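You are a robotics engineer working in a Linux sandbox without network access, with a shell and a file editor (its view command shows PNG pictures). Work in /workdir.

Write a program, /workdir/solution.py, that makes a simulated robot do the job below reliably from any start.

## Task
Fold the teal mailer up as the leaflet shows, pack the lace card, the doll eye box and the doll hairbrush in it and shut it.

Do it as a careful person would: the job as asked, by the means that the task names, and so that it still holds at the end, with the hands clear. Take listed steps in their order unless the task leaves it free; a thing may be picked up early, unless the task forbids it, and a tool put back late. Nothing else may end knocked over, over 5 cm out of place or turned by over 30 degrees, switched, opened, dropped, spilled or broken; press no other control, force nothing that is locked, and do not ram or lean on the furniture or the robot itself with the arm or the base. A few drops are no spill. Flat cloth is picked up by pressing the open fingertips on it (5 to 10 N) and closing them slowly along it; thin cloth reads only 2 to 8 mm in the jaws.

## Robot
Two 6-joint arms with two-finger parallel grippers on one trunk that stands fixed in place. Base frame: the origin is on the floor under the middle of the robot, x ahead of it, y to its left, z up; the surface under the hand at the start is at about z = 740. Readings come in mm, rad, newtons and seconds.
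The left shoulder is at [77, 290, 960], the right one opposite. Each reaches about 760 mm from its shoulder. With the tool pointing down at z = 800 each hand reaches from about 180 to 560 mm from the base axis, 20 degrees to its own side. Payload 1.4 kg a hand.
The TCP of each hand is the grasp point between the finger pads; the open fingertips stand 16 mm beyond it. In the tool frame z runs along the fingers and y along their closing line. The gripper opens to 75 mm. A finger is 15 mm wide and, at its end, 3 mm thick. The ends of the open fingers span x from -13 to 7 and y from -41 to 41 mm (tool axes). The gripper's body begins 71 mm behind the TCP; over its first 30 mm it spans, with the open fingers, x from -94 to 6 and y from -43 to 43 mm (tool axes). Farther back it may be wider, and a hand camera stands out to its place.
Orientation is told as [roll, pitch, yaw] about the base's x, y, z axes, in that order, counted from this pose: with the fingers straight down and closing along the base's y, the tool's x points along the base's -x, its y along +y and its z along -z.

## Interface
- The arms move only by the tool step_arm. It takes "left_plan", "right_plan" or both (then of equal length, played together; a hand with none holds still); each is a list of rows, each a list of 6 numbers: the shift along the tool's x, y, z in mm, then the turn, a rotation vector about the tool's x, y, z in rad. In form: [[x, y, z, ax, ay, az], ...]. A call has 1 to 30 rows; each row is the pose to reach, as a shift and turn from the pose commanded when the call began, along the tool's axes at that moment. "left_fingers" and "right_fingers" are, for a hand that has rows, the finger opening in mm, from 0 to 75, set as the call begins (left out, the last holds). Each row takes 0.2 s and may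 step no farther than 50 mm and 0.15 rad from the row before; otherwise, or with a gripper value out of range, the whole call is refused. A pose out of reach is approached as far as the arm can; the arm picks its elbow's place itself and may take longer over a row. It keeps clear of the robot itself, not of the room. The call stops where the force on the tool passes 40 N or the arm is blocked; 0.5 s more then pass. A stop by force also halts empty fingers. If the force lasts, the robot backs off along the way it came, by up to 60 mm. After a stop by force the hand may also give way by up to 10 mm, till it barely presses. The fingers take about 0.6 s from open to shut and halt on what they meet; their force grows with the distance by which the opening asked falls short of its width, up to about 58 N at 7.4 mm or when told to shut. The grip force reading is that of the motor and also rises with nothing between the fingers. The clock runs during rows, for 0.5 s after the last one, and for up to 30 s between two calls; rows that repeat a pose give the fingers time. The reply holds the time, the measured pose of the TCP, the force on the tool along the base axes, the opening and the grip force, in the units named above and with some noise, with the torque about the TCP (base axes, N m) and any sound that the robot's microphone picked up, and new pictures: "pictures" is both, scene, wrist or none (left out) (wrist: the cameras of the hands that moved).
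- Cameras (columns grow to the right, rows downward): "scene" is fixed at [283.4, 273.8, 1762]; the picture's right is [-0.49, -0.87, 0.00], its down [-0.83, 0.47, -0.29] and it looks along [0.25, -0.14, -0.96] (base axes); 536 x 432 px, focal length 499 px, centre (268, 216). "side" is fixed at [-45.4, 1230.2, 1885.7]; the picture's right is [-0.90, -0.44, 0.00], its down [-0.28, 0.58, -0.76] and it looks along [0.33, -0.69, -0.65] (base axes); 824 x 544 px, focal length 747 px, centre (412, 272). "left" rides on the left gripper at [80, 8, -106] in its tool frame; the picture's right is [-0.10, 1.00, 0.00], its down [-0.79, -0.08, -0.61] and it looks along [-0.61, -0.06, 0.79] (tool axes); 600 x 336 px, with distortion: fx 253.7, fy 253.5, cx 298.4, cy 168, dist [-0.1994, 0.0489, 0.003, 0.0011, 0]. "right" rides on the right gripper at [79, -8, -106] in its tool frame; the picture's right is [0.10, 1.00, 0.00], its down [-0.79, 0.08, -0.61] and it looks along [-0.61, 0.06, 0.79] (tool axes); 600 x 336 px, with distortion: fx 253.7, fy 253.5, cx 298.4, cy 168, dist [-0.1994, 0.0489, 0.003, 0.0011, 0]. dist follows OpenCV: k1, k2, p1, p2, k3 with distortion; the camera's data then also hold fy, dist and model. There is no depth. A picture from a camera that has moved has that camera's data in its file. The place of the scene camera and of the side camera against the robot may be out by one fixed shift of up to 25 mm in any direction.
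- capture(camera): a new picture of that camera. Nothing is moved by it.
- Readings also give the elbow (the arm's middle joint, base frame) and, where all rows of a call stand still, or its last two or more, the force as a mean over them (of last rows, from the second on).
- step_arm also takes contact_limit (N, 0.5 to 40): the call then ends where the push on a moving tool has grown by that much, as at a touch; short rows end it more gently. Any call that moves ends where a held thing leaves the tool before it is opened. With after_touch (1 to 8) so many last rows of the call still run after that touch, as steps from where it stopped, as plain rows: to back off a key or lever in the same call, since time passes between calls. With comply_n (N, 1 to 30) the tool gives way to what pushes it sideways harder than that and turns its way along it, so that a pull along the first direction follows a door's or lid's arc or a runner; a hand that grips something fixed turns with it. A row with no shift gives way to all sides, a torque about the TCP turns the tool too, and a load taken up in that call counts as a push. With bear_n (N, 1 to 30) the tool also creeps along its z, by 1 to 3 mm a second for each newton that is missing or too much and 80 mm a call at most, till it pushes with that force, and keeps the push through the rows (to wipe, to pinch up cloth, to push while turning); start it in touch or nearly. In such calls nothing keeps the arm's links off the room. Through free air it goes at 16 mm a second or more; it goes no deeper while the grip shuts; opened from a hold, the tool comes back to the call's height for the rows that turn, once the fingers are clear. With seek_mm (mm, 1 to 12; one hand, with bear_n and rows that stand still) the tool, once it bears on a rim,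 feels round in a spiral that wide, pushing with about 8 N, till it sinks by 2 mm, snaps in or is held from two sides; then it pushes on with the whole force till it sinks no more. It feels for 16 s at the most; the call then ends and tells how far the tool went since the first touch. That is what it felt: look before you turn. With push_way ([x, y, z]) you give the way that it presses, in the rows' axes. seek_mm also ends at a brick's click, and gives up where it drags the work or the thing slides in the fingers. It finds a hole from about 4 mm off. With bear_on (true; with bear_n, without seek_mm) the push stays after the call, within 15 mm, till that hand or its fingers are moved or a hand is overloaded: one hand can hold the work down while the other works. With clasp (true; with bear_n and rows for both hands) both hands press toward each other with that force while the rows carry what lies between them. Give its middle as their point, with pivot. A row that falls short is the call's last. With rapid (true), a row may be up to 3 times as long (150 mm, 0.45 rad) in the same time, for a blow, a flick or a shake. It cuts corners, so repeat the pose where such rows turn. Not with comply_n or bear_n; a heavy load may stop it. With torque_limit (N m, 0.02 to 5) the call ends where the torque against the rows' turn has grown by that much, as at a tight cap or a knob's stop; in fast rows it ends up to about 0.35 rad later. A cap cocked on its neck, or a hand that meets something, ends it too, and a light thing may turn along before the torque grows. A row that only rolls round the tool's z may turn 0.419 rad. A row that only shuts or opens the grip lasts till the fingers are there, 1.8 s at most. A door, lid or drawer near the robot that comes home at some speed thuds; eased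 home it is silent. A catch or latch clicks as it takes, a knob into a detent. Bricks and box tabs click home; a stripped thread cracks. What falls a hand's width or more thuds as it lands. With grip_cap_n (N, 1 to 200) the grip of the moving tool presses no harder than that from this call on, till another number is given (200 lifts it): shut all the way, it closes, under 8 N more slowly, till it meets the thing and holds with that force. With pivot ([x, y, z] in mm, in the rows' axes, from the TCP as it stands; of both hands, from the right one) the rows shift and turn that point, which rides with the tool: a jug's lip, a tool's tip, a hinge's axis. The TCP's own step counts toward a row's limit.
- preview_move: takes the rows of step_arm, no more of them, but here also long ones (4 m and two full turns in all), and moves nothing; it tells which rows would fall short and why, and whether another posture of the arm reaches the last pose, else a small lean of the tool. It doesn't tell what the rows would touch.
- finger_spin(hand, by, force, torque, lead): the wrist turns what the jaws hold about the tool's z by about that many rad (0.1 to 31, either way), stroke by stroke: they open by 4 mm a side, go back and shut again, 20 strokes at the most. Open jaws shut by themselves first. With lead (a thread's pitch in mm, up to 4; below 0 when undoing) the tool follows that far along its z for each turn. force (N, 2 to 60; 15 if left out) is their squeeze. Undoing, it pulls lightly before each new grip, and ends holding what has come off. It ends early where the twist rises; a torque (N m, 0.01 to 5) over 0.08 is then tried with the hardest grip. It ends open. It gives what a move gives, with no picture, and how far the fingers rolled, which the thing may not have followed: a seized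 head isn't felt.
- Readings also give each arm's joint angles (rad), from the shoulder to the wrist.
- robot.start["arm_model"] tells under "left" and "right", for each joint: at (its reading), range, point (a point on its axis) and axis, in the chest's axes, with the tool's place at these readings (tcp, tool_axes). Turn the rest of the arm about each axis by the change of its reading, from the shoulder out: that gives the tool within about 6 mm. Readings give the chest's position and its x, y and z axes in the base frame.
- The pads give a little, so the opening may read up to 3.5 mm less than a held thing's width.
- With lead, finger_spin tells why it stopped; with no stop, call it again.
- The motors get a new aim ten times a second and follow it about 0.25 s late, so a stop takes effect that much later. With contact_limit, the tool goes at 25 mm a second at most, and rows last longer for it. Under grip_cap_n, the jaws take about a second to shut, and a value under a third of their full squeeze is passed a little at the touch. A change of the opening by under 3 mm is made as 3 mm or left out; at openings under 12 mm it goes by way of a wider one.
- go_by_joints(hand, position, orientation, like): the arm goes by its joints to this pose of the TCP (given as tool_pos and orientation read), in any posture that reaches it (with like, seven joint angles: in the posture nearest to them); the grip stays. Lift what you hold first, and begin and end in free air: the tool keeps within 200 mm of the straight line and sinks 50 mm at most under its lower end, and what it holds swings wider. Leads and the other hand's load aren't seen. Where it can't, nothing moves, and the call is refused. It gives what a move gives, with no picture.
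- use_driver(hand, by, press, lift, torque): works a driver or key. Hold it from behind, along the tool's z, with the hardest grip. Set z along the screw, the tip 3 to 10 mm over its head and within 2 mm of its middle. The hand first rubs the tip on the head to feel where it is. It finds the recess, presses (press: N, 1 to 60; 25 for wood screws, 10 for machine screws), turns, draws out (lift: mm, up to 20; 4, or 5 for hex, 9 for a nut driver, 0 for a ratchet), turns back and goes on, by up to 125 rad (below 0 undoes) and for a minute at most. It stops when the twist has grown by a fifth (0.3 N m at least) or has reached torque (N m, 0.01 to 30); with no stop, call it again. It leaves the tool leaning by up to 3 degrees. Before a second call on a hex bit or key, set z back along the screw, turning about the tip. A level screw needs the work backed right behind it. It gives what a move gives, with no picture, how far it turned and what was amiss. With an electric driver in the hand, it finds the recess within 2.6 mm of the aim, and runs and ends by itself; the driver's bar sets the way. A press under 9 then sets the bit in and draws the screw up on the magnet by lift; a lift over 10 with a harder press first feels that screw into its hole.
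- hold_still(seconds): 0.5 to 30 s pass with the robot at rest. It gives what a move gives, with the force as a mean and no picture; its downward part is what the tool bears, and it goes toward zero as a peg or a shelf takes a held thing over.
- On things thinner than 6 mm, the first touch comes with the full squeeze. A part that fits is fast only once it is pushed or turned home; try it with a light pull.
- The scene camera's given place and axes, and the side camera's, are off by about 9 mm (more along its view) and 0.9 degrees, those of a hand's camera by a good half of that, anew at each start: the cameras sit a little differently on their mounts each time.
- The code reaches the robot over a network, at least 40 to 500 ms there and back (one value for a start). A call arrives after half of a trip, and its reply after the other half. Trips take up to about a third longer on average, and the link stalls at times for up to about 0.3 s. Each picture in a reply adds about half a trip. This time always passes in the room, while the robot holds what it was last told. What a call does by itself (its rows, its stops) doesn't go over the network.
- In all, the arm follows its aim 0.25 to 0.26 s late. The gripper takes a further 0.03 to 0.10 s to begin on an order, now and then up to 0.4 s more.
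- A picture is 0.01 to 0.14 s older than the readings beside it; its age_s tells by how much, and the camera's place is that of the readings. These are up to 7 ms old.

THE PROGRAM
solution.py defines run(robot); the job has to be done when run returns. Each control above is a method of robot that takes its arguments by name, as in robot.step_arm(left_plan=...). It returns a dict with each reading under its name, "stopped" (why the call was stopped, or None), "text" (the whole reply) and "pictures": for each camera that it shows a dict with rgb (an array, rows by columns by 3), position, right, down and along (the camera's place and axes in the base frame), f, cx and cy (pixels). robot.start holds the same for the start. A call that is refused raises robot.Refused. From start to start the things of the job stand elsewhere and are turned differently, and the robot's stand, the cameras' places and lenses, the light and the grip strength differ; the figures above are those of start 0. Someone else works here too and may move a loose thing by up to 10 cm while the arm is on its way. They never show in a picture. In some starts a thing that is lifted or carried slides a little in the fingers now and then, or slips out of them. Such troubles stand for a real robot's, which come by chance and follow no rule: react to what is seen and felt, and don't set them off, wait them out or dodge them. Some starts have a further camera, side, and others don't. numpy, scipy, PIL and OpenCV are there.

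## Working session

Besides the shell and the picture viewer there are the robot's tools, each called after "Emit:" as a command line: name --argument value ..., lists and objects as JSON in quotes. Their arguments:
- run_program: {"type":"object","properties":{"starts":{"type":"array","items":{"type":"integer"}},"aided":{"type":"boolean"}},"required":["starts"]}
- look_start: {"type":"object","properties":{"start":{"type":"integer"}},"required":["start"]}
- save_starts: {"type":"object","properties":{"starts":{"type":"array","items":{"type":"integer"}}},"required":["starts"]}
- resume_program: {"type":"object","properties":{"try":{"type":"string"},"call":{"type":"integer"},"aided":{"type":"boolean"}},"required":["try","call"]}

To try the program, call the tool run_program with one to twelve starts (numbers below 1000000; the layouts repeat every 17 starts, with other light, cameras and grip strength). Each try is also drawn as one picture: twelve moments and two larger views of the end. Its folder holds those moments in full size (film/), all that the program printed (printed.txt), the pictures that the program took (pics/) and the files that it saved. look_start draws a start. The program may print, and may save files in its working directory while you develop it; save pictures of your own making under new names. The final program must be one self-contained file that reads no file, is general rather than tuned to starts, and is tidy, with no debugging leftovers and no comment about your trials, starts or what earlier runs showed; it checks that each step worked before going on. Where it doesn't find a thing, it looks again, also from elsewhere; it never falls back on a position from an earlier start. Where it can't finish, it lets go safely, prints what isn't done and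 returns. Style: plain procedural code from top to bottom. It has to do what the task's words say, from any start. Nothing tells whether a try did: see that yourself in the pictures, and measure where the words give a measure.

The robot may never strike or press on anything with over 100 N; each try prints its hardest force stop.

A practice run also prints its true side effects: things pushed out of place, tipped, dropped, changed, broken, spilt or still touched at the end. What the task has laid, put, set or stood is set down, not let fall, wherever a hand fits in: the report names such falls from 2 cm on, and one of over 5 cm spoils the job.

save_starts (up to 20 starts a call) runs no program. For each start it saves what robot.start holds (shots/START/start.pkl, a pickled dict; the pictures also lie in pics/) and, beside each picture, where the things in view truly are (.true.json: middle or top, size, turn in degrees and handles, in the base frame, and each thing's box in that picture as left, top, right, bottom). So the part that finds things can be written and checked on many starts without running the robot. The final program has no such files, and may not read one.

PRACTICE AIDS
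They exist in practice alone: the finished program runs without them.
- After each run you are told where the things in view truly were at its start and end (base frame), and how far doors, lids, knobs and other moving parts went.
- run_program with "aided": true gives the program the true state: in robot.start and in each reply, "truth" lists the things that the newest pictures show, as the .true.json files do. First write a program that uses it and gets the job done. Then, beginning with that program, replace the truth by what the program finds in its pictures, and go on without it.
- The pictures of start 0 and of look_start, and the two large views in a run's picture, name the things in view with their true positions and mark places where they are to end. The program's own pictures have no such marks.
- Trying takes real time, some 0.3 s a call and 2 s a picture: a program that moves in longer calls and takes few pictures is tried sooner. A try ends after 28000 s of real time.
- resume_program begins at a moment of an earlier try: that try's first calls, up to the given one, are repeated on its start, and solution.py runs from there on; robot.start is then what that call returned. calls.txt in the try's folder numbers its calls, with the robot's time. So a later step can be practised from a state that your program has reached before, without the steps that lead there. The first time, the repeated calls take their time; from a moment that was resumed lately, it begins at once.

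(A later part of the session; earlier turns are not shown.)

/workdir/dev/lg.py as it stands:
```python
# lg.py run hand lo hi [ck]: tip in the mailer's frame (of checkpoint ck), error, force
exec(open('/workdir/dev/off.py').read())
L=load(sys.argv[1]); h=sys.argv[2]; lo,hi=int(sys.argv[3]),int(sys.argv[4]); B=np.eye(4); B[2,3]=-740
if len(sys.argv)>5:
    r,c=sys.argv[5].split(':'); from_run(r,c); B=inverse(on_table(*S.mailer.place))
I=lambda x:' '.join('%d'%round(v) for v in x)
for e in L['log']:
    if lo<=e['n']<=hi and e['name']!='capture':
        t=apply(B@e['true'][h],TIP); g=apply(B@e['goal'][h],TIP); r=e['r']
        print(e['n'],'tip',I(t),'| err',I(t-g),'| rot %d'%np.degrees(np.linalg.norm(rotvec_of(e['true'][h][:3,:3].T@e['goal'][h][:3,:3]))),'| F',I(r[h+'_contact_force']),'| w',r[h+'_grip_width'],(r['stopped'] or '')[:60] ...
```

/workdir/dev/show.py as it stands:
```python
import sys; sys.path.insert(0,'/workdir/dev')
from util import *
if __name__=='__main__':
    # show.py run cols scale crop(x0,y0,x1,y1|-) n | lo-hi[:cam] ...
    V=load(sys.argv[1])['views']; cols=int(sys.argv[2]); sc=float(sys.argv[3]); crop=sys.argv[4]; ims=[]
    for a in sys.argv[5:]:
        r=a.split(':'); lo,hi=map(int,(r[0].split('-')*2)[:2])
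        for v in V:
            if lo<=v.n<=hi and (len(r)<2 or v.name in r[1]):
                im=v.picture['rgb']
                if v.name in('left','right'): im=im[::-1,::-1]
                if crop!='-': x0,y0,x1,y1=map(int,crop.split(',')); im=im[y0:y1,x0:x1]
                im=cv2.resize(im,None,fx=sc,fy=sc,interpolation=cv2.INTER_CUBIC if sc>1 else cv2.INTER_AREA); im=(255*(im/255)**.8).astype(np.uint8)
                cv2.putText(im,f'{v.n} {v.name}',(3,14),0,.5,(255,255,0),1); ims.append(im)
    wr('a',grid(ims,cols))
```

Emit:
resume_program --try "074_start14" --call 1164 --aided true

```text
start 14: the program ran to its end; ended at 2016 s after 113 calls; force stops 0; side effects: none; picture: runs/075_start14/film.png
truly, at the start (base frame, mm): teal mailer middle [334.0, 241.0, 741.0], turned -64.0 degrees; lace card middle [502.0, -90.0, 748.0], turned -128.0 degrees; teal mailer inside top [338.0, 243.0, 743.0], turned -64.0 degrees; doll eye box middle [297.0, -42.0, 748.0], turned 153.0 degrees; doll hairbrush middle [609.0, 21.0, 748.0], turned -164.0 degrees; pinned hair strip middle [285.0, -496.0, 756.0], turned 0.0 degrees; pinned hair strip middle [341.0, -496.0, 756.0], turned 0.0 degrees; teal mailer front wall middle [247.0, 198.0, 741.0], turned to 0.0 degrees (shut 90.0, open 0.0); pinned hair strip middle [397.0, -496.0, 756.0], turned 0.0 degrees; teal mailer back wall middle [422.0, 285.0, 741.0], turned to -0.0 degrees (shut 90.0, open 0.0); teal mailer right outer wall middle [394.0, 120.0, 741.0], turned to -0.0 degrees (shut 90.0, open 0.0); teal mailer right front ear middle [302.0, 89.0, 741.0], turned to -0.0 degrees (shut 90.0, open 0.0); teal mailer left outer wall middle [275.0, 363.0, 741.0], turned to 0.0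 degrees (shut 90.0, open 0.0); teal mailer left front ear middle [193.0, 309.0, 741.0], turned to -0.0 degrees (shut 90.0, open 0.0); pinned hair strip middle [453.0, -496.0, 756.0], turned 0.0 degrees; teal mailer right back ear middle [475.0, 174.0, 741.0], turned to 0.0 degrees (shut 90.0, open 0.0)
truly, at the end (base frame, mm): teal mailer right wall top middle [393.0, -17.0, 815.0], turned to 85.6 degrees (shut 90.0, open 0.0); teal mailer left wall top middle [421.0, 171.0, 815.0], turned to 75.6 degrees (shut 90.0, open 0.0); teal mailer right lid wing middle [396.0, -7.0, 785.0], turned to 93.5 degrees (shut 90.0, open 0.0); teal mailer right outer wall middle [393.0, -20.0, 778.0], turned to 89.6 degrees (shut 90.0, open 0.0); teal mailer right inner wall middle [394.0, -13.0, 779.0], turned to 93.9 degrees (shut 90.0, open 0.0); teal mailer left lid wing middle [421.0, 162.0, 785.0], turned to 93.6 degrees (shut 90.0, open 0.0); teal mailer left outer wall middle [422.0, 175.0, 778.0], turned to 89.8 degrees (shut 90.0, open 0.0); teal mailer left inner wall middle [421.0, 168.0, 780.0], turned to 103.7 degrees (shut 90.0, open 0.0); teal mailer lid middle [408.0, 77.0, 812.0], turned to 91.3 degrees (shut 90.0, open 0.0); pinned hair strip middle [397.0, -208.0, 756.0], turned -180.0 degrees; pinned hair strip middle [341.0, -208.0, 756.0], turned -180.0 degrees; teal mailer front wall middle [346.0, 87.0, 778.0], turned to 89.3 degrees (shut 90.0, open 0.0); pinned hair strip middle [453.0, -208.0, 756.0], turned -180.0 degrees; pinned hair strip middle [285.0, -208.0, 756.0], turned -180.0 degrees; teal mailer back wall middle [468.0, 68.0, 778.0], turned to 90.9 degrees (shut 90.0, open 0.0); pinned hair strip middle [509.0, -207.0, 756.0], turned -180.0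 degrees
truly, parts that move: teal mailer front wall turns from 90 (shut) to 0 (open) degrees: 0 at the start, 0 to 89.8 on the way, 89.3 at the end; teal mailer back wall turns from 90 (shut) to 0 (open) degrees: -0 at the start, -0 to 91.1 on the way, 90.9 at the end; teal mailer right outer wall turns from 90 (shut) to 0 (open) degrees: -0 at the start, -0 to 90.3 on the way, 89.6 at the end; teal mailer right front ear turns from 90 (shut) to 0 (open) degrees: -0 at the start, -0 to 90 on the way, 89.6 at the end; teal mailer left outer wall turns from 90 (shut) to 0 (open) degrees: 0 at the start, 0 to 90.3 on the way, 89.8 at the end; teal mailer left front ear turns from 90 (shut) to 0 (open) degrees: -0 at the start, -0 to 90 on the way, 89.6 at the end; teal mailer right back ear turns from 90 (shut) to 0 (open) degrees: 0 at the start, 0 to 90 on the way, 89.5 at the end; teal mailer left lid wing turns from 90 (shut) to 0 (open) degrees: 24.5 at the start, 24.5 to 170.1 on the way, 93.6 at the end
ner=90 ck -
  r push 1 -0 -1|tip 61 -49 215|lag -3 1 3|w41 [1191] 397 89 741 y-6 t0 back=89 LBear=90 lid=2 tuck=56
  r push 0 -0 -1|tip 61 -48 214|lag -5 1 -1|w44 [1194] 397 89 741 y-6 t0 back=90 LBear=90 lid=2 tuck=56
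  r push -0 -0 -2|tip 56 -50 206|lag -2 3 1|w44 [1197] 397 89 741 y-6 t0 back=90 LBear=90 lid=2 tuck=71
  r push -0 0 -2|tip 55 -50 203|lag -3 3 -2|w44 [1200] 397 89 741 y-6 t0 back=90 LBear=90 lid=2 tuck=76
  r push -0 1 -3|tip 53 -50 196|lag -2 2 -1|w41 [1203] 397 89 741 y-6 t0 back=90 LBear=90 lid=2 tuck=88
  r push -1 1 -3|tip 52 -50 195|lag -1 3 -5|w38 [1206] 397 89 741 y-6 t0 back=90 LBear=90 lid=2 tuck=90
  r push -1 1 -4|tip 45 -46 187|lag 4 -2 -3|w35 [1209] 397 89 741 y-6 t0 back=90 LBear=90 lid=2 tuck=102
  r push -0 1 -4|tip 45 -46 187|lag 4 -2 -8|w33 [1212] 397 89 741 y-6 t0 back=90 LBear=90 lid=2 tuck=102
  r push -0 0 -4|tip 30 -45 178|lag 7 -4 -2|w32 [1220] 400 90 741 y-7 t0 back=91 lid=10 tuck=110
  r push 0 -0 -4|tip 24 -45 177|lag 1 -3 -6|w32 [1223] 400 90 741 y-7 t0 back=91 lid=13 tuck=110
  r push 1 -0 -5|tip 13 -45 170|lag 1 -3 -5|w32 [1226] 400 90 741 y-7 t0 back=91 lid=19 tuck=114
  r push 1 -1 -5|tip 4 -45 163|lag 0 -3 -4|w32 [1229] 400 90 741 y-7 t0 back=91 lid=26 tuck=116
  r push 2 -1 -5|tip -7 -46 154|lag 1 -2 -3|w33 [1232] 400 90 741 y-7 t0 back=91 lid=33 tuck=116
  r push 2 -1 -5|tip -15 -46 144|lag 2 -2 -3|w33 [1235] 400 90 741 y-7 t0 back=91 lid=40 tuck=116
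  r push 2 -1 -5|tip -19 -47 133|lag -3 -1 -2|w33 [1238] 407 88 741 y-7 t0 back=91 lid=48 tuck=115
  r push 2 -1 -4|tip -22 -54 115|lag -5 7 6|w33 [1241] 414 79 741 y-6 t0 back=91 lid=61 tuck=110
  r push 1 -1 -3|tip -28 -57 102|lag -3 10 7|w33 [1244] 412 76 741 y-7 t0 back=91 lid=68 tuck=108
  r push 0 -0 -3|tip -32 -57 90|lag -3 9 8|w34 [1247] 413 76 741 y-7 t0 back=91 lid=76 tuck=103
shut_lid t1987 (411 70 -7) off 2 -10 -0 s96 lid=77/76 tuck=119/103 Ltop=98/76 Linner=89/104 Rtop=92/86 pinch_~9 shut_l~12 ck -
  l push 0 0 -2|tip -44 35 97|lag 4 -1 4|w0 [1258] 407 77 741 y-9 t0 back=91 LBear=90 lid=79 tuck=99
  l push 0 0 -1|tip -45 35 90|lag 3 -2 3|w0 [1261] 407 77 741 y-9 t0 back=91 LBear=90 lid=82 tuck=96
  l push 0 -0 -1|tip -46 34 82|lag 3 -1 2|w0 [1264] 407 77 741 y-9 t0 back=91 LBear=90 lid=87 tuck=92
  l push 0 0 -0|tip -46 35 74|lag 3 -1 1|w0 [1267] 407 77 741 y-9 t0 back=91 LBear=90 lid=91 tuck=88
main t2013 (405 73 -9) off 2 -8 -0 s97 lid=89/91 tuck=127/88 LBear=84/90 Ltop=98/76 Linner=88/104 Rtop=92/86 shut_l~6 ck 1277
real 85 cpu 4 sim 2015.6
```

```bash
cd /workdir && python3 dev/show.py 75 3 0.85 - 1274-1276 1251-1252 && cp tmp/a.png tmp/b.png && python3 dev/show.py 74 3 0.85 - 1205-1232; python3 dev/lg.py 74 right 1186 1209 74:1164
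```

```text
1186 tip 57 -46 230 | err -1 2 6 | rot 0 | F 0 0 -2 | w 41.2  
1187 tip 58 -45 230 | err 0 2 6 | rot 0 | F -1 0 2 | w 41.2  
1188 tip 59 -48 220 | err 0 -1 -4 | rot 0 | F -6 -3 -2 | w 41.2  
1189 tip 59 -47 219 | err 1 0 1 | rot 0 | F 0 0 -1 | w 41.2  
1190 tip 59 -49 214 | err 3 -1 1 | rot 1 | F -2 -2 0 | w 44.2  
1191 tip 58 -49 205 | err 4 -2 -2 | rot 1 | F -4 -2 1 | w 44.2  
1192 tip 57 -48 203 | err 4 -1 2 | rot 1 | F -5 -3 0 | w 44.2  
1193 tip 55 -48 197 | err 3 -1 2 | rot 0 | F -5 -2 3 | w 41.2  
1194 tip 55 -49 195 | err 4 -2 5 | rot 0 | F -5 -3 3 | w 38.2  
1195 tip 50 -46 192 | err 0 1 8 | rot 0 | F -3 -3 4 | w 35.2  
1196 tip 44 -43 186 | err -6 4 8 | rot 1 | F -5 -4 5 | w 32.7  
1197 tip 45 -43 186 | err -6 4 8 | rot 1 | F -6 -3 5 | w 32.4  
1198 tip 45 -43 186 | err -6 4 7 | rot 1 | F -5 -3 3 | w 32.4  
1199 tip 44 -38 192 | err -6 9 13 | rot 2 | F -2 0 6 | w 32.4  
1200 tip 44 -38 192 | err -6 9 13 | rot 2 | F -1 -1 6 | w 32.4  
1201 tip 44 -38 192 | err -6 9 13 | rot 2 | F -1 -1 6 | w 32.4  
1202 tip 31 -37 187 | err -7 10 11 | rot 1 | F 5 2 7 | w 32.4  
1203 tip 20 -39 182 | err -6 9 11 | rot 1 | F 4 4 7 | w 32.4  
1204 tip 8 -41 171 | err -7 6 5 | rot 1 | F 3 3 6 | w 32.4  
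1205 tip 5 -57 146 | err 0 -9 -12 | rot 3 | F 5 3 2 | w 32.4  
1206 tip 1 -59 140 | err 5 -12 -10 | rot 3 | F 2 1 1 | w 32.2  
1207 tip -7 -58 135 | err 6 -10 -7 | rot 3 | F 6 3 1 | w 35.4  
1208 tip -16 -51 131 | err 5 -3 -1 | rot 1 | F 4 2 1 | w 35.4  
1209 tip -23 -49 122 | err 4 -1 1 | rot 0 | F 1 -1 3 | w 35.2  
```

View /workdir/tmp/b.png

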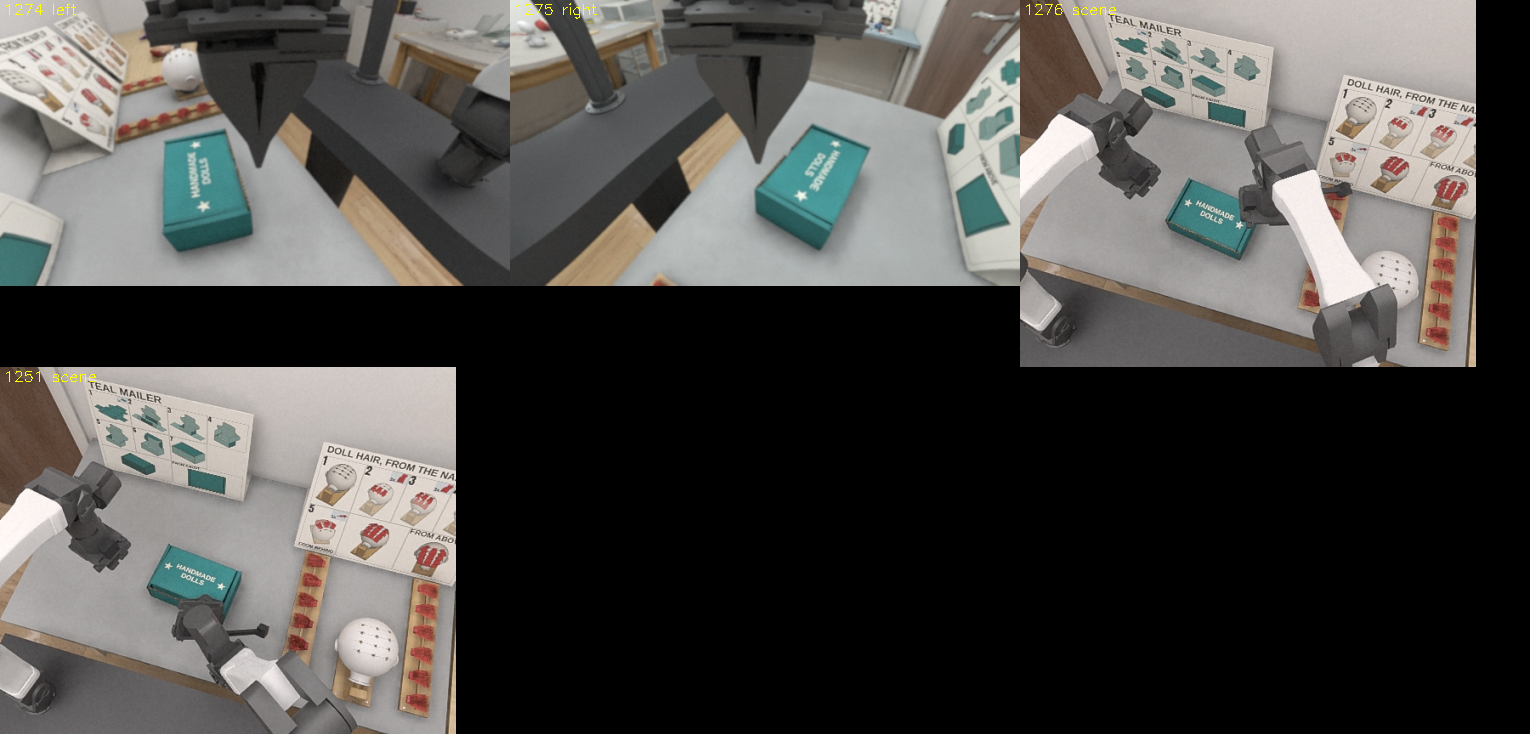

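View /workdir/tmp/a.png

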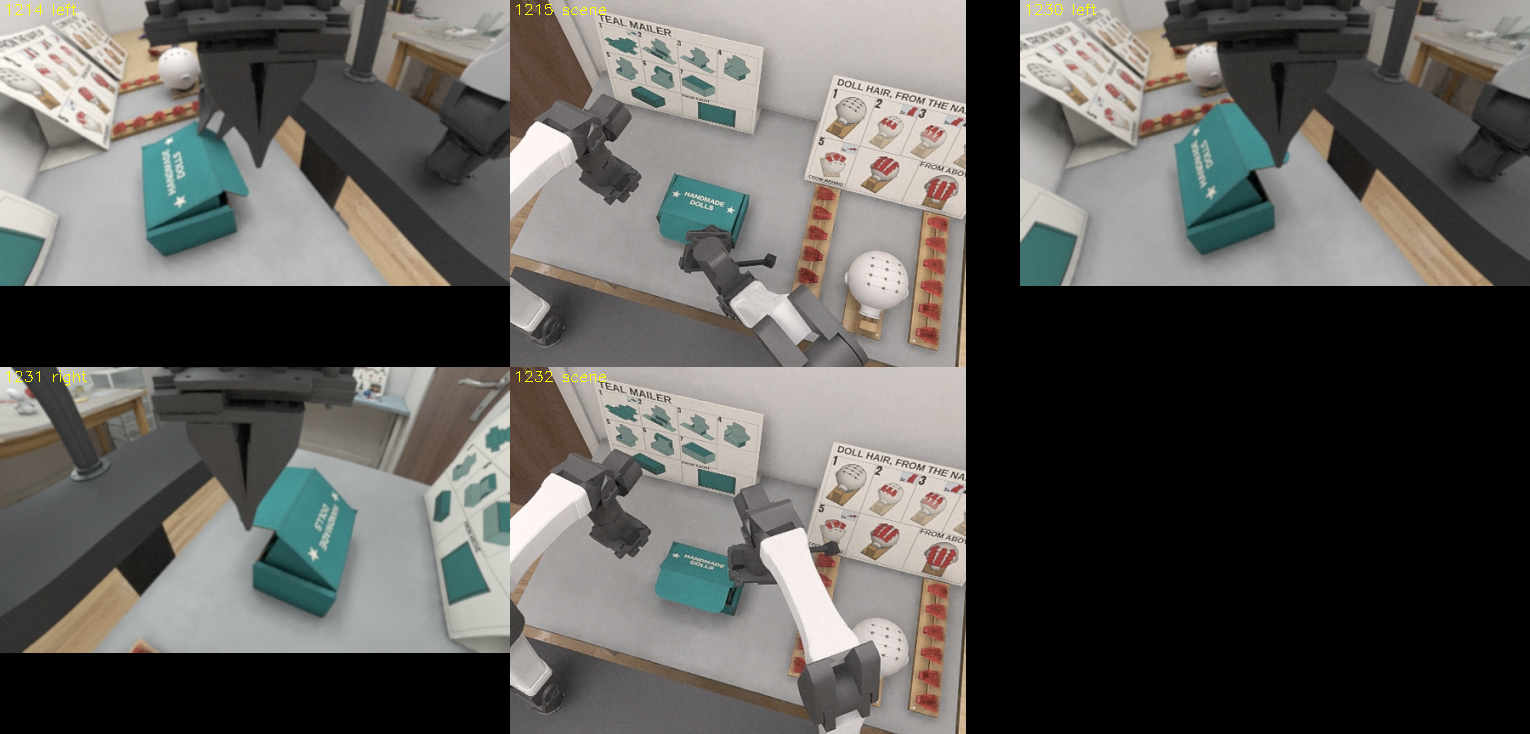

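```bash
cd /workdir && wc -l src/*.py && ls dev tmp | head -100
```

```text
   92 src/a_math.py
  235 src/b_arm.py
  100 src/c_mailer.py
  237 src/d_vision.py
   75 src/d_vision2.py
  113 src/d_vision3.py
   79 src/e_start.py
  191 src/f_hand.py
  103 src/f_look.py
  157 src/g_fold.py
   88 src/h_walls.py
  168 src/i_sides.py
  202 src/j_things.py
  158 src/k_lid.py
   42 src/l_run.py
 2040 total
dev:
bot.py
cr.py
dry.py
e1.py
e10.py
e11.py
e12.py
e13.py
e14.py
e15.py
e16.py
e17.py
e18.py
e19.py
e2.py
e3.py
e4.py
e5.py
e6.py
e7.py
e8.py
e9.py
ed.py
fit0.py
fit1.py
fit2.py
harness.py
kin.py
lg.py
off.py
scan.py
show.py
util.py
x.py

tmp:
a.png
b.png
c.png
d1.py
d10.py
d11.py
d12.py
d13.py
d14.py
d15.py
d2.py
d20.py
d21.py
d22.py
d23.py
d24.py
d25.py
d26.py
d3.py
d4.py
d5.py
d6.py
d7.py
d8.py
d9.py
ears.py
ears2.py
ears3.py
fit0.pkl
h1.py
h2.py
lay.py
lay2.py
mosaic.npy
o0
o1
o1.txt
o2.txt
t.py
t1.py
t2.py
t3.py
t4.py
t5.py
t6.py
t7.py
t8.py
truth.py
```

```bash
cd /workdir && cat src/a_math.py src/b_arm.py src/c_mailer.py
```

```text
"""Folds a roll-end mailer with two arms, packs three things in it and shuts it.

Lengths are in mm and poses are 4 x 4 matrices in the world frame, in which the table top is z = TABLE.
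"""
import re
from itertools import product
from types import SimpleNamespace

import cv2
import numpy as np
from scipy.ndimage import map_coordinates
from scipy.sparse.csgraph import dijkstra
from scipy.spatial.distance import cdist
from scipy.spatial.transform import Rotation

TABLE = 740.0
HANDS = ("left", "right")
S = SimpleNamespace()


class Trouble(Exception):
    """A step has gone wrong."""


# ---------------------------------------------------------------- geometry

DOWN = np.diag([-1.0, 1.0, -1.0])
UP = np.array([0.0, 0.0, 1.0])


def vec(*x):
    return np.array(x[0] if len(x) == 1 else x, float)


def unit(v):
    v = np.asarray(v, float)
    return v / (np.linalg.norm(v, axis=-1, keepdims=True) + 1e-12)


def turn(rotvec):
    return cv2.Rodrigues(np.asarray(rotvec, float))[0]


def rotvec_of(R):
    return Rotation.from_matrix(R).as_rotvec()


def frame(R, p):
    M = np.eye(4)
    M[:3, :3], M[:3, 3] = R, p
    return M


def inverse(M):
    return frame(M[:3, :3].T, -M[:3, :3].T @ M[:3, 3])


def apply(M, X):
    return np.asarray(X, float) @ M[:3, :3].T + M[:3, 3]


def nudge(x):
    """The pose of a shift x[:3] and a turn x[3:6]."""
    return frame(turn(x[3:6]), x[:3])


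def twist_of(M):
    return np.r_[M[:3, 3], rotvec_of(M[:3, :3])]


def on_table(x, y, yaw, z=TABLE):
    return frame(turn([0, 0, yaw]), [x, y, z])


def raised(pose, shift):
    return frame(pose[:3, :3], pose[:3, 3] + shift)


def squared_up(R):
    u, _, v = np.linalg.svd(R)
    return u @ v


def wrap(angle, period=2 * np.pi):
    return (angle + period / 2) % period - period / 2


def jacobian(f, x, steps):
    r = f(x)
    return r, np.stack([(f(x + np.eye(len(x))[i] * s) - r) / s for i, s in enumerate(steps)], 1)


# ---------------------------------------------------------------- the arms' model

JOINTS, ELBOW = [0, 1, 3, 4, 5, 6], 2
CHEST = vec(0, 0, 960)
TIP = vec(-0.7, 0, 16)
STIFFNESS = vec(80, 80, 80, 10, 10, 10)
FRICTION = vec(4, 14.5, 11, 9, 7, 8) / 1000
# What is estimated for an arm, as (expected, spread): joint offsets, flex under weight (rad per N m),
# backlash, the place of its base and the place of its camera on the mount.
ARM_GUESS = np.r_[np.zeros(6), vec(0, 0.75, 2.5, 9, 9, 0) / 1000, vec(3, 1.2, 1, 0.8, 1.6, 0.7) / 1000, np.zeros(12)]
ARM_SPREAD = np.r_[vec(10, 15, 15, 20, 25, 45) / 1000, vec(0.01, 0.5, 1, 3, 5, 0.01) / 1000, np.full(6, 0.001),
                   [1, 1, 1, 0.002, 0.002, 0.002], [4, 4, 8, 0.007, 0.007, 0.007]]


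def read_pose(reply, hand):
    return frame(Rotation.from_euler("xyz", reply[hand + "_orientation"]).as_matrix() @ DOWN, reply[hand + "_tool_pos"])


def camera_pose(picture):
    return frame(squared_up(vec([picture["right"], picture["down"], picture["along"]]).T), picture["position"])


def make_arm(start, hand):
    model = start["arm_model"][hand]
    arm = SimpleNamespace(
        at=vec(model["at"])[JOINTS], limits=vec(model["range"])[JOINTS], axes=unit(vec(model["axis"])[JOINTS]),
        points=vec(model["point"])[JOINTS] + CHEST, home=frame(squared_up(vec(model["tool_axes"]).T), model["tcp"] + CHEST),
        mount=inverse(read_pose(start, hand)) @ camera_pose(start["pictures"][hand]),
        errors=ARM_GUESS.copy(), commanded=read_pose(start, hand), opening=start[hand + "_grip_width"])
    arm.usable = arm.limits.copy()
    arm.usable[ELBOW, 0] = np.radians(21)
    arm.q, arm.aim, arm.way, arm.push = arm.at.copy(), arm.at.copy(), np.zeros(6), np.zeros(3)
    arm.extra, arm.contact, arm.load = np.zeros(3), TIP, np.zeros((0, 3))
    return arm


def forward(arm, q):
    """The TCP's pose as the motors read it, with each joint's axis and a point on it."""
    M, axes, points = np.eye(4), np.zeros((6, 3)), np.zeros((6, 3))
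    for i in range(6):
        axes[i], points[i] = M[:3, :3] @ arm.axes[i], M[:3, :3] @ arm.points[i] + M[:3, 3]
        R = turn(arm.axes[i] * (q[i] - arm.at[i]))
        M = M @ frame(R, arm.points[i] - R @ arm.points[i])
    return M @ arm.home, axes, points


def solve_joints(arm, goal, q):
    """Joint angles near q for a pose as the motors read it, and how far they miss it."""
    weights, q = vec(1, 1, 1, 200, 200, 200), np.array(q)
    for _ in range(60):
        M, axes, points = forward(arm, q)
        miss = np.r_[goal[:3, 3] - M[:3, 3], rotvec_of(goal[:3, :3] @ M[:3, :3].T)] * weights
        if np.linalg.norm(miss) < 0.02:
            break
        Jm = np.vstack([np.cross(axes, M[:3, 3] - points).T, axes.T]) * weights[:, None]
        step = np.linalg.solve(Jm.T @ Jm + 20 * np.eye(6), Jm.T @ miss)
        q = np.clip(q + step * min(1, 0.4 / (abs(step).max() + 1e-12)), *arm.limits.T)
    return q, np.linalg.norm(miss)


def weight_torques(arm, q):
    M, axes, points = forward(arm, q)
    links = [(1.47, 2, points[1:3].mean(0)), (0.98, 3, points[2:4].mean(0)), (0.47, 4, points[3:5].mean(0)),
             (0.4, 5, points[5]), (0.7, 6, apply(M, [-44, 0, -90]))]
    lever = np.stack([axes[:, 1], -axes[:, 0], np.zeros(6)], 1)
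    torques = np.zeros(6)
    for mass, n, middle in links:
        torques[:n] += 9.81e-3 * mass * ((middle - points[:n]) * lever[:n]).sum(1)
    return torques


def base_pose(arm, errors, stand):
    foot = frame(np.eye(3), arm.points[0])
    chest = frame(np.eye(3), CHEST)
    return chest @ nudge(stand) @ inverse(chest) @ foot @ nudge(errors[18:24]) @ inverse(foot)


def link_angles(errors, q, way, torques):
    return q + errors[:6] + errors[6:12] * torques - errors[12:18] * way


def true_pose(hand):
    """Where the TCP really is, by the last readings."""
    arm = S.arms[hand]
    q = link_angles(arm.errors, arm.q, arm.way, weight_torques(arm, arm.q))
    return base_pose(arm, arm.errors, S.stand) @ forward(arm, q)[0]


def true_mount(arm):
    return arm.mount @ nudge(arm.errors[24:30])


def motor_angles(hand, goal, near):
    """The motor angles, backlash aside, that bring the TCP to a true pose, and how far they miss it."""
    arm = S.arms[hand]
    seed = np.clip(near, *arm.usable.T) + arm.errors[:6]
    q, miss = solve_joints(arm, inverse(base_pose(arm, arm.errors, S.stand)) @ goal, seed)
    q = q - arm.errors[:6] - arm.errors[6:12] * weight_torques(arm, q)
    return q, miss + 200 * np.abs(q - np.clip(q, *arm.usable.T)).sum()


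# ---------------------------------------------------------------- moving

def call(name, **arguments):
    """Runs a control of the robot and keeps its readings."""
    reply = getattr(S.robot, name)(**arguments)
    if "left_tool_pos" in reply:
        S.reply = reply
        S.clicks += reply["text"].count("click")
        for hand, arm in S.arms.items():
            arm.q = solve_joints(arm, read_pose(reply, hand), vec(reply[hand + "_joint angles"])[JOINTS])[0]
            arm.way = np.clip((arm.aim - arm.q) / (0.5 * FRICTION), -1, 1)
    return reply


def between(A, B, step, angle=0.1):
    """Even poses from A (left out) to B."""
    w, d = rotvec_of(B[:3, :3] @ A[:3, :3].T), B[:3, 3] - A[:3, 3]
    n = int(max(1, np.ceil(np.linalg.norm(d) / step), np.ceil(np.linalg.norm(w) / angle)))
    return [frame(turn(w * i / n) @ A[:3, :3], A[:3, 3] + d * i / n) for i in range(1, n + 1)]


def send(aims, fingers=None, **options):
    """Plays lists of motor aims, one list a hand, in as many calls as they need.

    Card that comes free between the fingers ends a call; unless a thing is being carried, the rest is then played on.
    """
    rows = {hand: [] for hand in aims}
    for i in range(max(len(a) for a in aims.values())):
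        legs = {hand: (rows[hand][-1] if i else (S.arms[hand].commanded, None), a[min(i, len(a) - 1)]) for hand, a in aims.items()}
        legs = {hand: (last[0], forward(S.arms[hand], aim)[0], aim) for hand, (last, aim) in legs.items()}
        n = max(len(between(A, B, 48, 0.145)) for A, B, _ in legs.values())
        for hand, (A, B, aim) in legs.items():
            w, d = rotvec_of(B[:3, :3] @ A[:3, :3].T), B[:3, 3] - A[:3, 3]
            rows[hand] += [(frame(turn(w * k / n) @ A[:3, :3], A[:3, 3] + d * k / n), aim) for k in range(1, n + 1)]
    for first in range(0, len(next(iter(rows.values()))), 30):
        arguments = dict(options)
        for hand in aims:
            arm, part = S.arms[hand], rows[hand][first:first + 30]
            arguments[hand + "_plan"] = [twist_of(inverse(arm.commanded) @ pose).tolist() for pose, _ in part]
            arm.commanded, arm.aim = part[-1][0], solve_joints(arm, *part[-1])[0]
            if fingers and fingers.get(hand) is not None:
                arguments[hand + "_fingers"] = arm.opening = float(fingers[hand])
        reply = call("step_arm", **arguments)
        if reply["stopped"]:
            done = first + int((re.findall(r"row (\d+)", reply["stopped"]) or [1])[0]) - 1
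            rest = {hand: [aim for _, aim in rows[hand][done:]] if hand in aims else [arm.aim] for hand, arm in S.arms.items()}
            for hand, arm in S.arms.items():
                arm.commanded, arm.aim = read_pose(reply, hand), arm.q.copy()
            if "left the tool" in reply["stopped"] and not any(len(arm.load) for arm in S.arms.values()):
                return send(rest, fingers, **options)
            raise Trouble(reply["stopped"])
        for hand in aims:
            if f"{hand} hand out of reach" in reply["text"]:
                jump(hand, true_pose(hand))
                raise Trouble(f"the {hand} arm was held back")
    return reply


def aims_along(hand, path, pushes):
    """Motor aims that lead the TCP through true poses in spite of friction and backlash, exerting these forces."""
    arm = S.arms[hand]
    lash = arm.errors[12:18]
    before, way, aims = arm.q - lash * arm.way, arm.way.copy(), []
    for pose, force in zip(path, pushes):
        q, miss = motor_angles(hand, pose, before)
        if miss > 3:
            raise Trouble(f"the {hand} hand cannot reach {pose[:3, 3].round()}")
        way = np.clip(way + (q - before) / 0.0012, -1, 1)
        M, axes, points = forward(arm, q)
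        torques = np.cross(axes, apply(M, arm.contact) - points) @ force / 1000
        aims.append(np.clip(q + way * (FRICTION + lash) + torques / STIFFNESS, *arm.usable.T))
        before = q
    arm.goal, arm.push = path[-1], pushes[-1]
    return aims


def rows_to(hand, poses, step, push):
    """Poses and forces, row by row, of straight lines through poses; push (N) is one force for all or one for each."""
    arm, path, pushes = S.arms[hand], [], []
    last, last_force = arm.goal, arm.push
    for pose, force in zip(poses, np.broadcast_to(np.zeros(3) if push is None else push, (len(poses), 3))):
        leg = between(last, pose, step, min(0.13, 0.03 + step / 200))
        leg += [pose] * (int(np.linalg.norm(force - last_force) / 2) - len(leg))
        path += leg
        pushes += list(np.linspace(last_force, force, len(leg) + 1)[1:])
        last, last_force = pose, force
    return path, pushes


def follow(hand, poses, step=20, fingers=None, push=None, rest=1, **options):
    """Moves in straight lines through true poses, step mm to a row."""
    path, pushes = rows_to(hand, poses, step, push)
    return send({hand: aims_along(hand, path + path[-1:] * rest, pushes + pushes[-1:] * rest)}, {hand: fingers}, **options)


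def settle(hand, within=0.8):
    """Works off what is left between the hand and its goal in free air."""
    arm = S.arms[hand]
    for _ in range(4):
        if np.linalg.norm(true_pose(hand)[:3, 3] - arm.goal[:3, 3]) < within:
            break
        short = motor_angles(hand, arm.goal, arm.q)[0] - (arm.q - arm.errors[12:18] * arm.way)
        pushing = np.sign(short) * (arm.aim - arm.q) > 0.5 * FRICTION
        aim = np.where(pushing, arm.aim + short, arm.q + short + 0.85 * np.sign(short) * FRICTION)
        send({hand: [np.where(abs(short) > 0.001, aim, arm.aim)] * 2})


def jump(hand, pose):
    """Goes to a true pose by the joints, which also makes the commanded pose known."""
    arm = S.arms[hand]
    q = motor_angles(hand, pose, arm.q)[0]
    arm.commanded, arm.aim, arm.goal = forward(arm, q)[0], q, pose
    angles = Rotation.from_matrix(arm.commanded[:3, :3] @ DOWN).as_euler("xyz")
    return call("go_by_joints", hand=hand, position=arm.commanded[:3, 3].tolist(), orientation=angles.tolist(),
                like=np.insert(q, 2, 0).tolist())


def fingertip(hand):
    return apply(true_pose(hand), TIP)


def guide(hand, poses, axes, pushes, most, step=8, fingers=None):
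    """Leads the fingertips through poses against a load, pushing harder where they trail.

    The pushes expected and the most that is added to them (N) are given along each pose's own axes.
    """
    arm, count = S.arms[hand], len(poses)
    for pose, R, push in zip(poses, np.broadcast_to(axes, (count, 3, 3)), np.broadcast_to(pushes, (count, 3))):
        follow(hand, [pose], step=step, fingers=fingers, push=R @ (push + arm.extra), rest=0)
        M, joints, points = forward(arm, arm.q)
        levers = np.cross(joints, apply(M, TIP) - points)
        give = levers.T @ (levers / STIFFNESS[:, None]) / 1000
        more = 0.7 * np.linalg.solve(give + 1.5 * np.eye(3), apply(pose, TIP) - fingertip(hand))
        arm.extra = np.clip(arm.extra + R.T @ more, -vec(most), most)
# ---------------------------------------------------------------- the mailer's model
# The mailer's frame lies on the table under the middle of its floor: u runs to the lid, v to the left.

CARD = 2.8
HALF_DEPTH, HALF_WIDTH, WALL = 61.5, 98.0, 73.0
SIDES = {"left": 1, "right": -1}


def make_panels():
    """Each panel as it lies in the flat blank: its parent, a point on its crease, its way from there, its outline."""
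    def both(half):
        return half + [(u, -v) for u, v in half[::-1]]

    ear = [(62.8, 94.5), (131.7, 94.5), (129.5, 127), (115.8, 151.5), (68, 151.5), (63.5, 149)]
    rows = [("floor", None, (0, 0), (1, 0), both([(-61.5, 98), (61.5, 98)])),
            ("front", "floor", (-61.5, 0), (-1, 0), both([(-61.5, 94.5), (-133.8, 94.5), (-133.8, 11), (-127, 8), (-123, 2)])),
            ("back", "floor", (61.5, 0), (1, 0), both([(61.5, 94.5), (134.5, 94.5)])),
            ("lid", "back", (134.5, 0), (1, 0), both([(134.5, 87), (253, 87)])),
            ("tuck", "lid", (253, 0), (1, 0), both([(253, 81.8), (300.4, 81.6), (312.5, 76.1), (318.8, 64.2)]))]
    sided = [("front ear", "front", 94.5, [(-u, v) for u, v in ear]), ("back ear", "back", 94.5, ear),
             ("wing", "lid", 87, [(135.5, 87), (246, 87), (223.7, 149.9), (186.8, 149.9), (169.8, 138.1), (153.1, 123.1), (142, 107.4)]),
             ("outer", "floor", 98, [(-62.3, 98), (62.3, 98), (62.3, 171), (-62.3, 171)]),
             ("top", "{} outer", 171, [(-58.5, 171), (58.5, 171), (58.2, 178), (-58.2, 178)]),
             ("inner", "{} top", 178, [(-58.2, 178), (58.2, 178), (55.2, 248.2), (-55.2, 248.2)])]
    for side, s in SIDES.items():
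        rows += [(f"{side} {name}", parent.format(side), (0, s * crease), (0, s), [(u, s * v) for u, v in outline])
                 for name, parent, crease, outline in sided]
    panels = {}
    for name, parent, crease, way, outline in rows:
        outline = vec(outline)
        if cv2.contourArea(outline.astype(np.float32), True) < 0:
            outline = outline[::-1]
        panels[name] = SimpleNamespace(parent=parent, crease=vec(*crease, CARD / 2), axis=np.cross([*way, 0], UP), outline=outline)
    return panels


PANELS = make_panels()
FOLDS = list(PANELS)[1:]


def make_mailer(x, y, yaw):
    return SimpleNamespace(place=vec(x, y, yaw), angles=dict.fromkeys(FOLDS, 0.0))


def panel_poses(mailer):
    """For each panel, the pose that takes its points in the flat blank to the world. Angles are in degrees."""
    poses = {"floor": on_table(*mailer.place)}
    for name in FOLDS:
        panel = PANELS[name]
        R = turn(panel.axis * np.radians(mailer.angles[name]))
        poses[name] = poses[panel.parent] @ frame(R, panel.crease - R @ panel.crease)
    return poses


def inside(outline, points):
    a, b = outline, np.roll(outline, -1, 0)
    x, y = points[:, :1], points[:, 1:2]
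    crossing = (a[:, 1] > y) != (b[:, 1] > y)
    return (crossing & (x < a[:, 0] + (y - a[:, 1]) * (b[:, 0] - a[:, 0]) / (b[:, 1] - a[:, 1] + 1e-12))).sum(1) % 2 == 1


def make_rims():
    """Points along the panels' outlines: (panel's number, place, outward normal, whether the card is cut there)."""
    rows = []
    for number, panel in enumerate(PANELS.values()):
        for a, b in zip(panel.outline, np.roll(panel.outline, -1, 0)):
            length, (du, dv) = np.linalg.norm(b - a), unit(b - a)
            if length > 10:
                rows += [(number, *(a + (b - a) * t / length), 0, dv, -du, 0) for t in np.linspace(3, length - 3, int(length / 5))]
    rows = vec(rows)
    joined = sum(inside(panel.outline, rows[:, 1:3] + 0.3 * rows[:, 4:6]) for panel in PANELS.values())
    return rows[:, 0].astype(int), rows[:, 1:4], rows[:, 4:7], joined == 0


RIM_PANEL, RIM_POINT, RIM_NORMAL, RIM_CUT = make_rims()


def carried_by(name):
    """A panel and all that hang on it."""
    return [name] + [n for child in FOLDS if PANELS[child].parent == name for n in carried_by(child)]


def refolded(angles, mailer=None):
    mailer = mailer or S.mailer
    return SimpleNamespace(place=mailer.place, angles={**mailer.angles, **angles})


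def ray_hits(poses, eye, points):
    """For rays from the eye through the points: the share of the way at which each meets each panel (else inf)."""
    shares = np.full((len(points), len(PANELS)), np.inf)
    for number, (name, panel) in enumerate(PANELS.items()):
        back = inverse(poses[name])
        e, p = apply(back, eye), apply(back, points)
        face = CARD if e[2] > CARD / 2 else 0.0
        share = (e[2] - face) / (e[2] - p[:, 2] + 1e-12)
        hit = (share > 0) & inside(panel.outline, e + share[:, None] * (p - e))
        shares[hit, number] = share[hit]
    return shares
```

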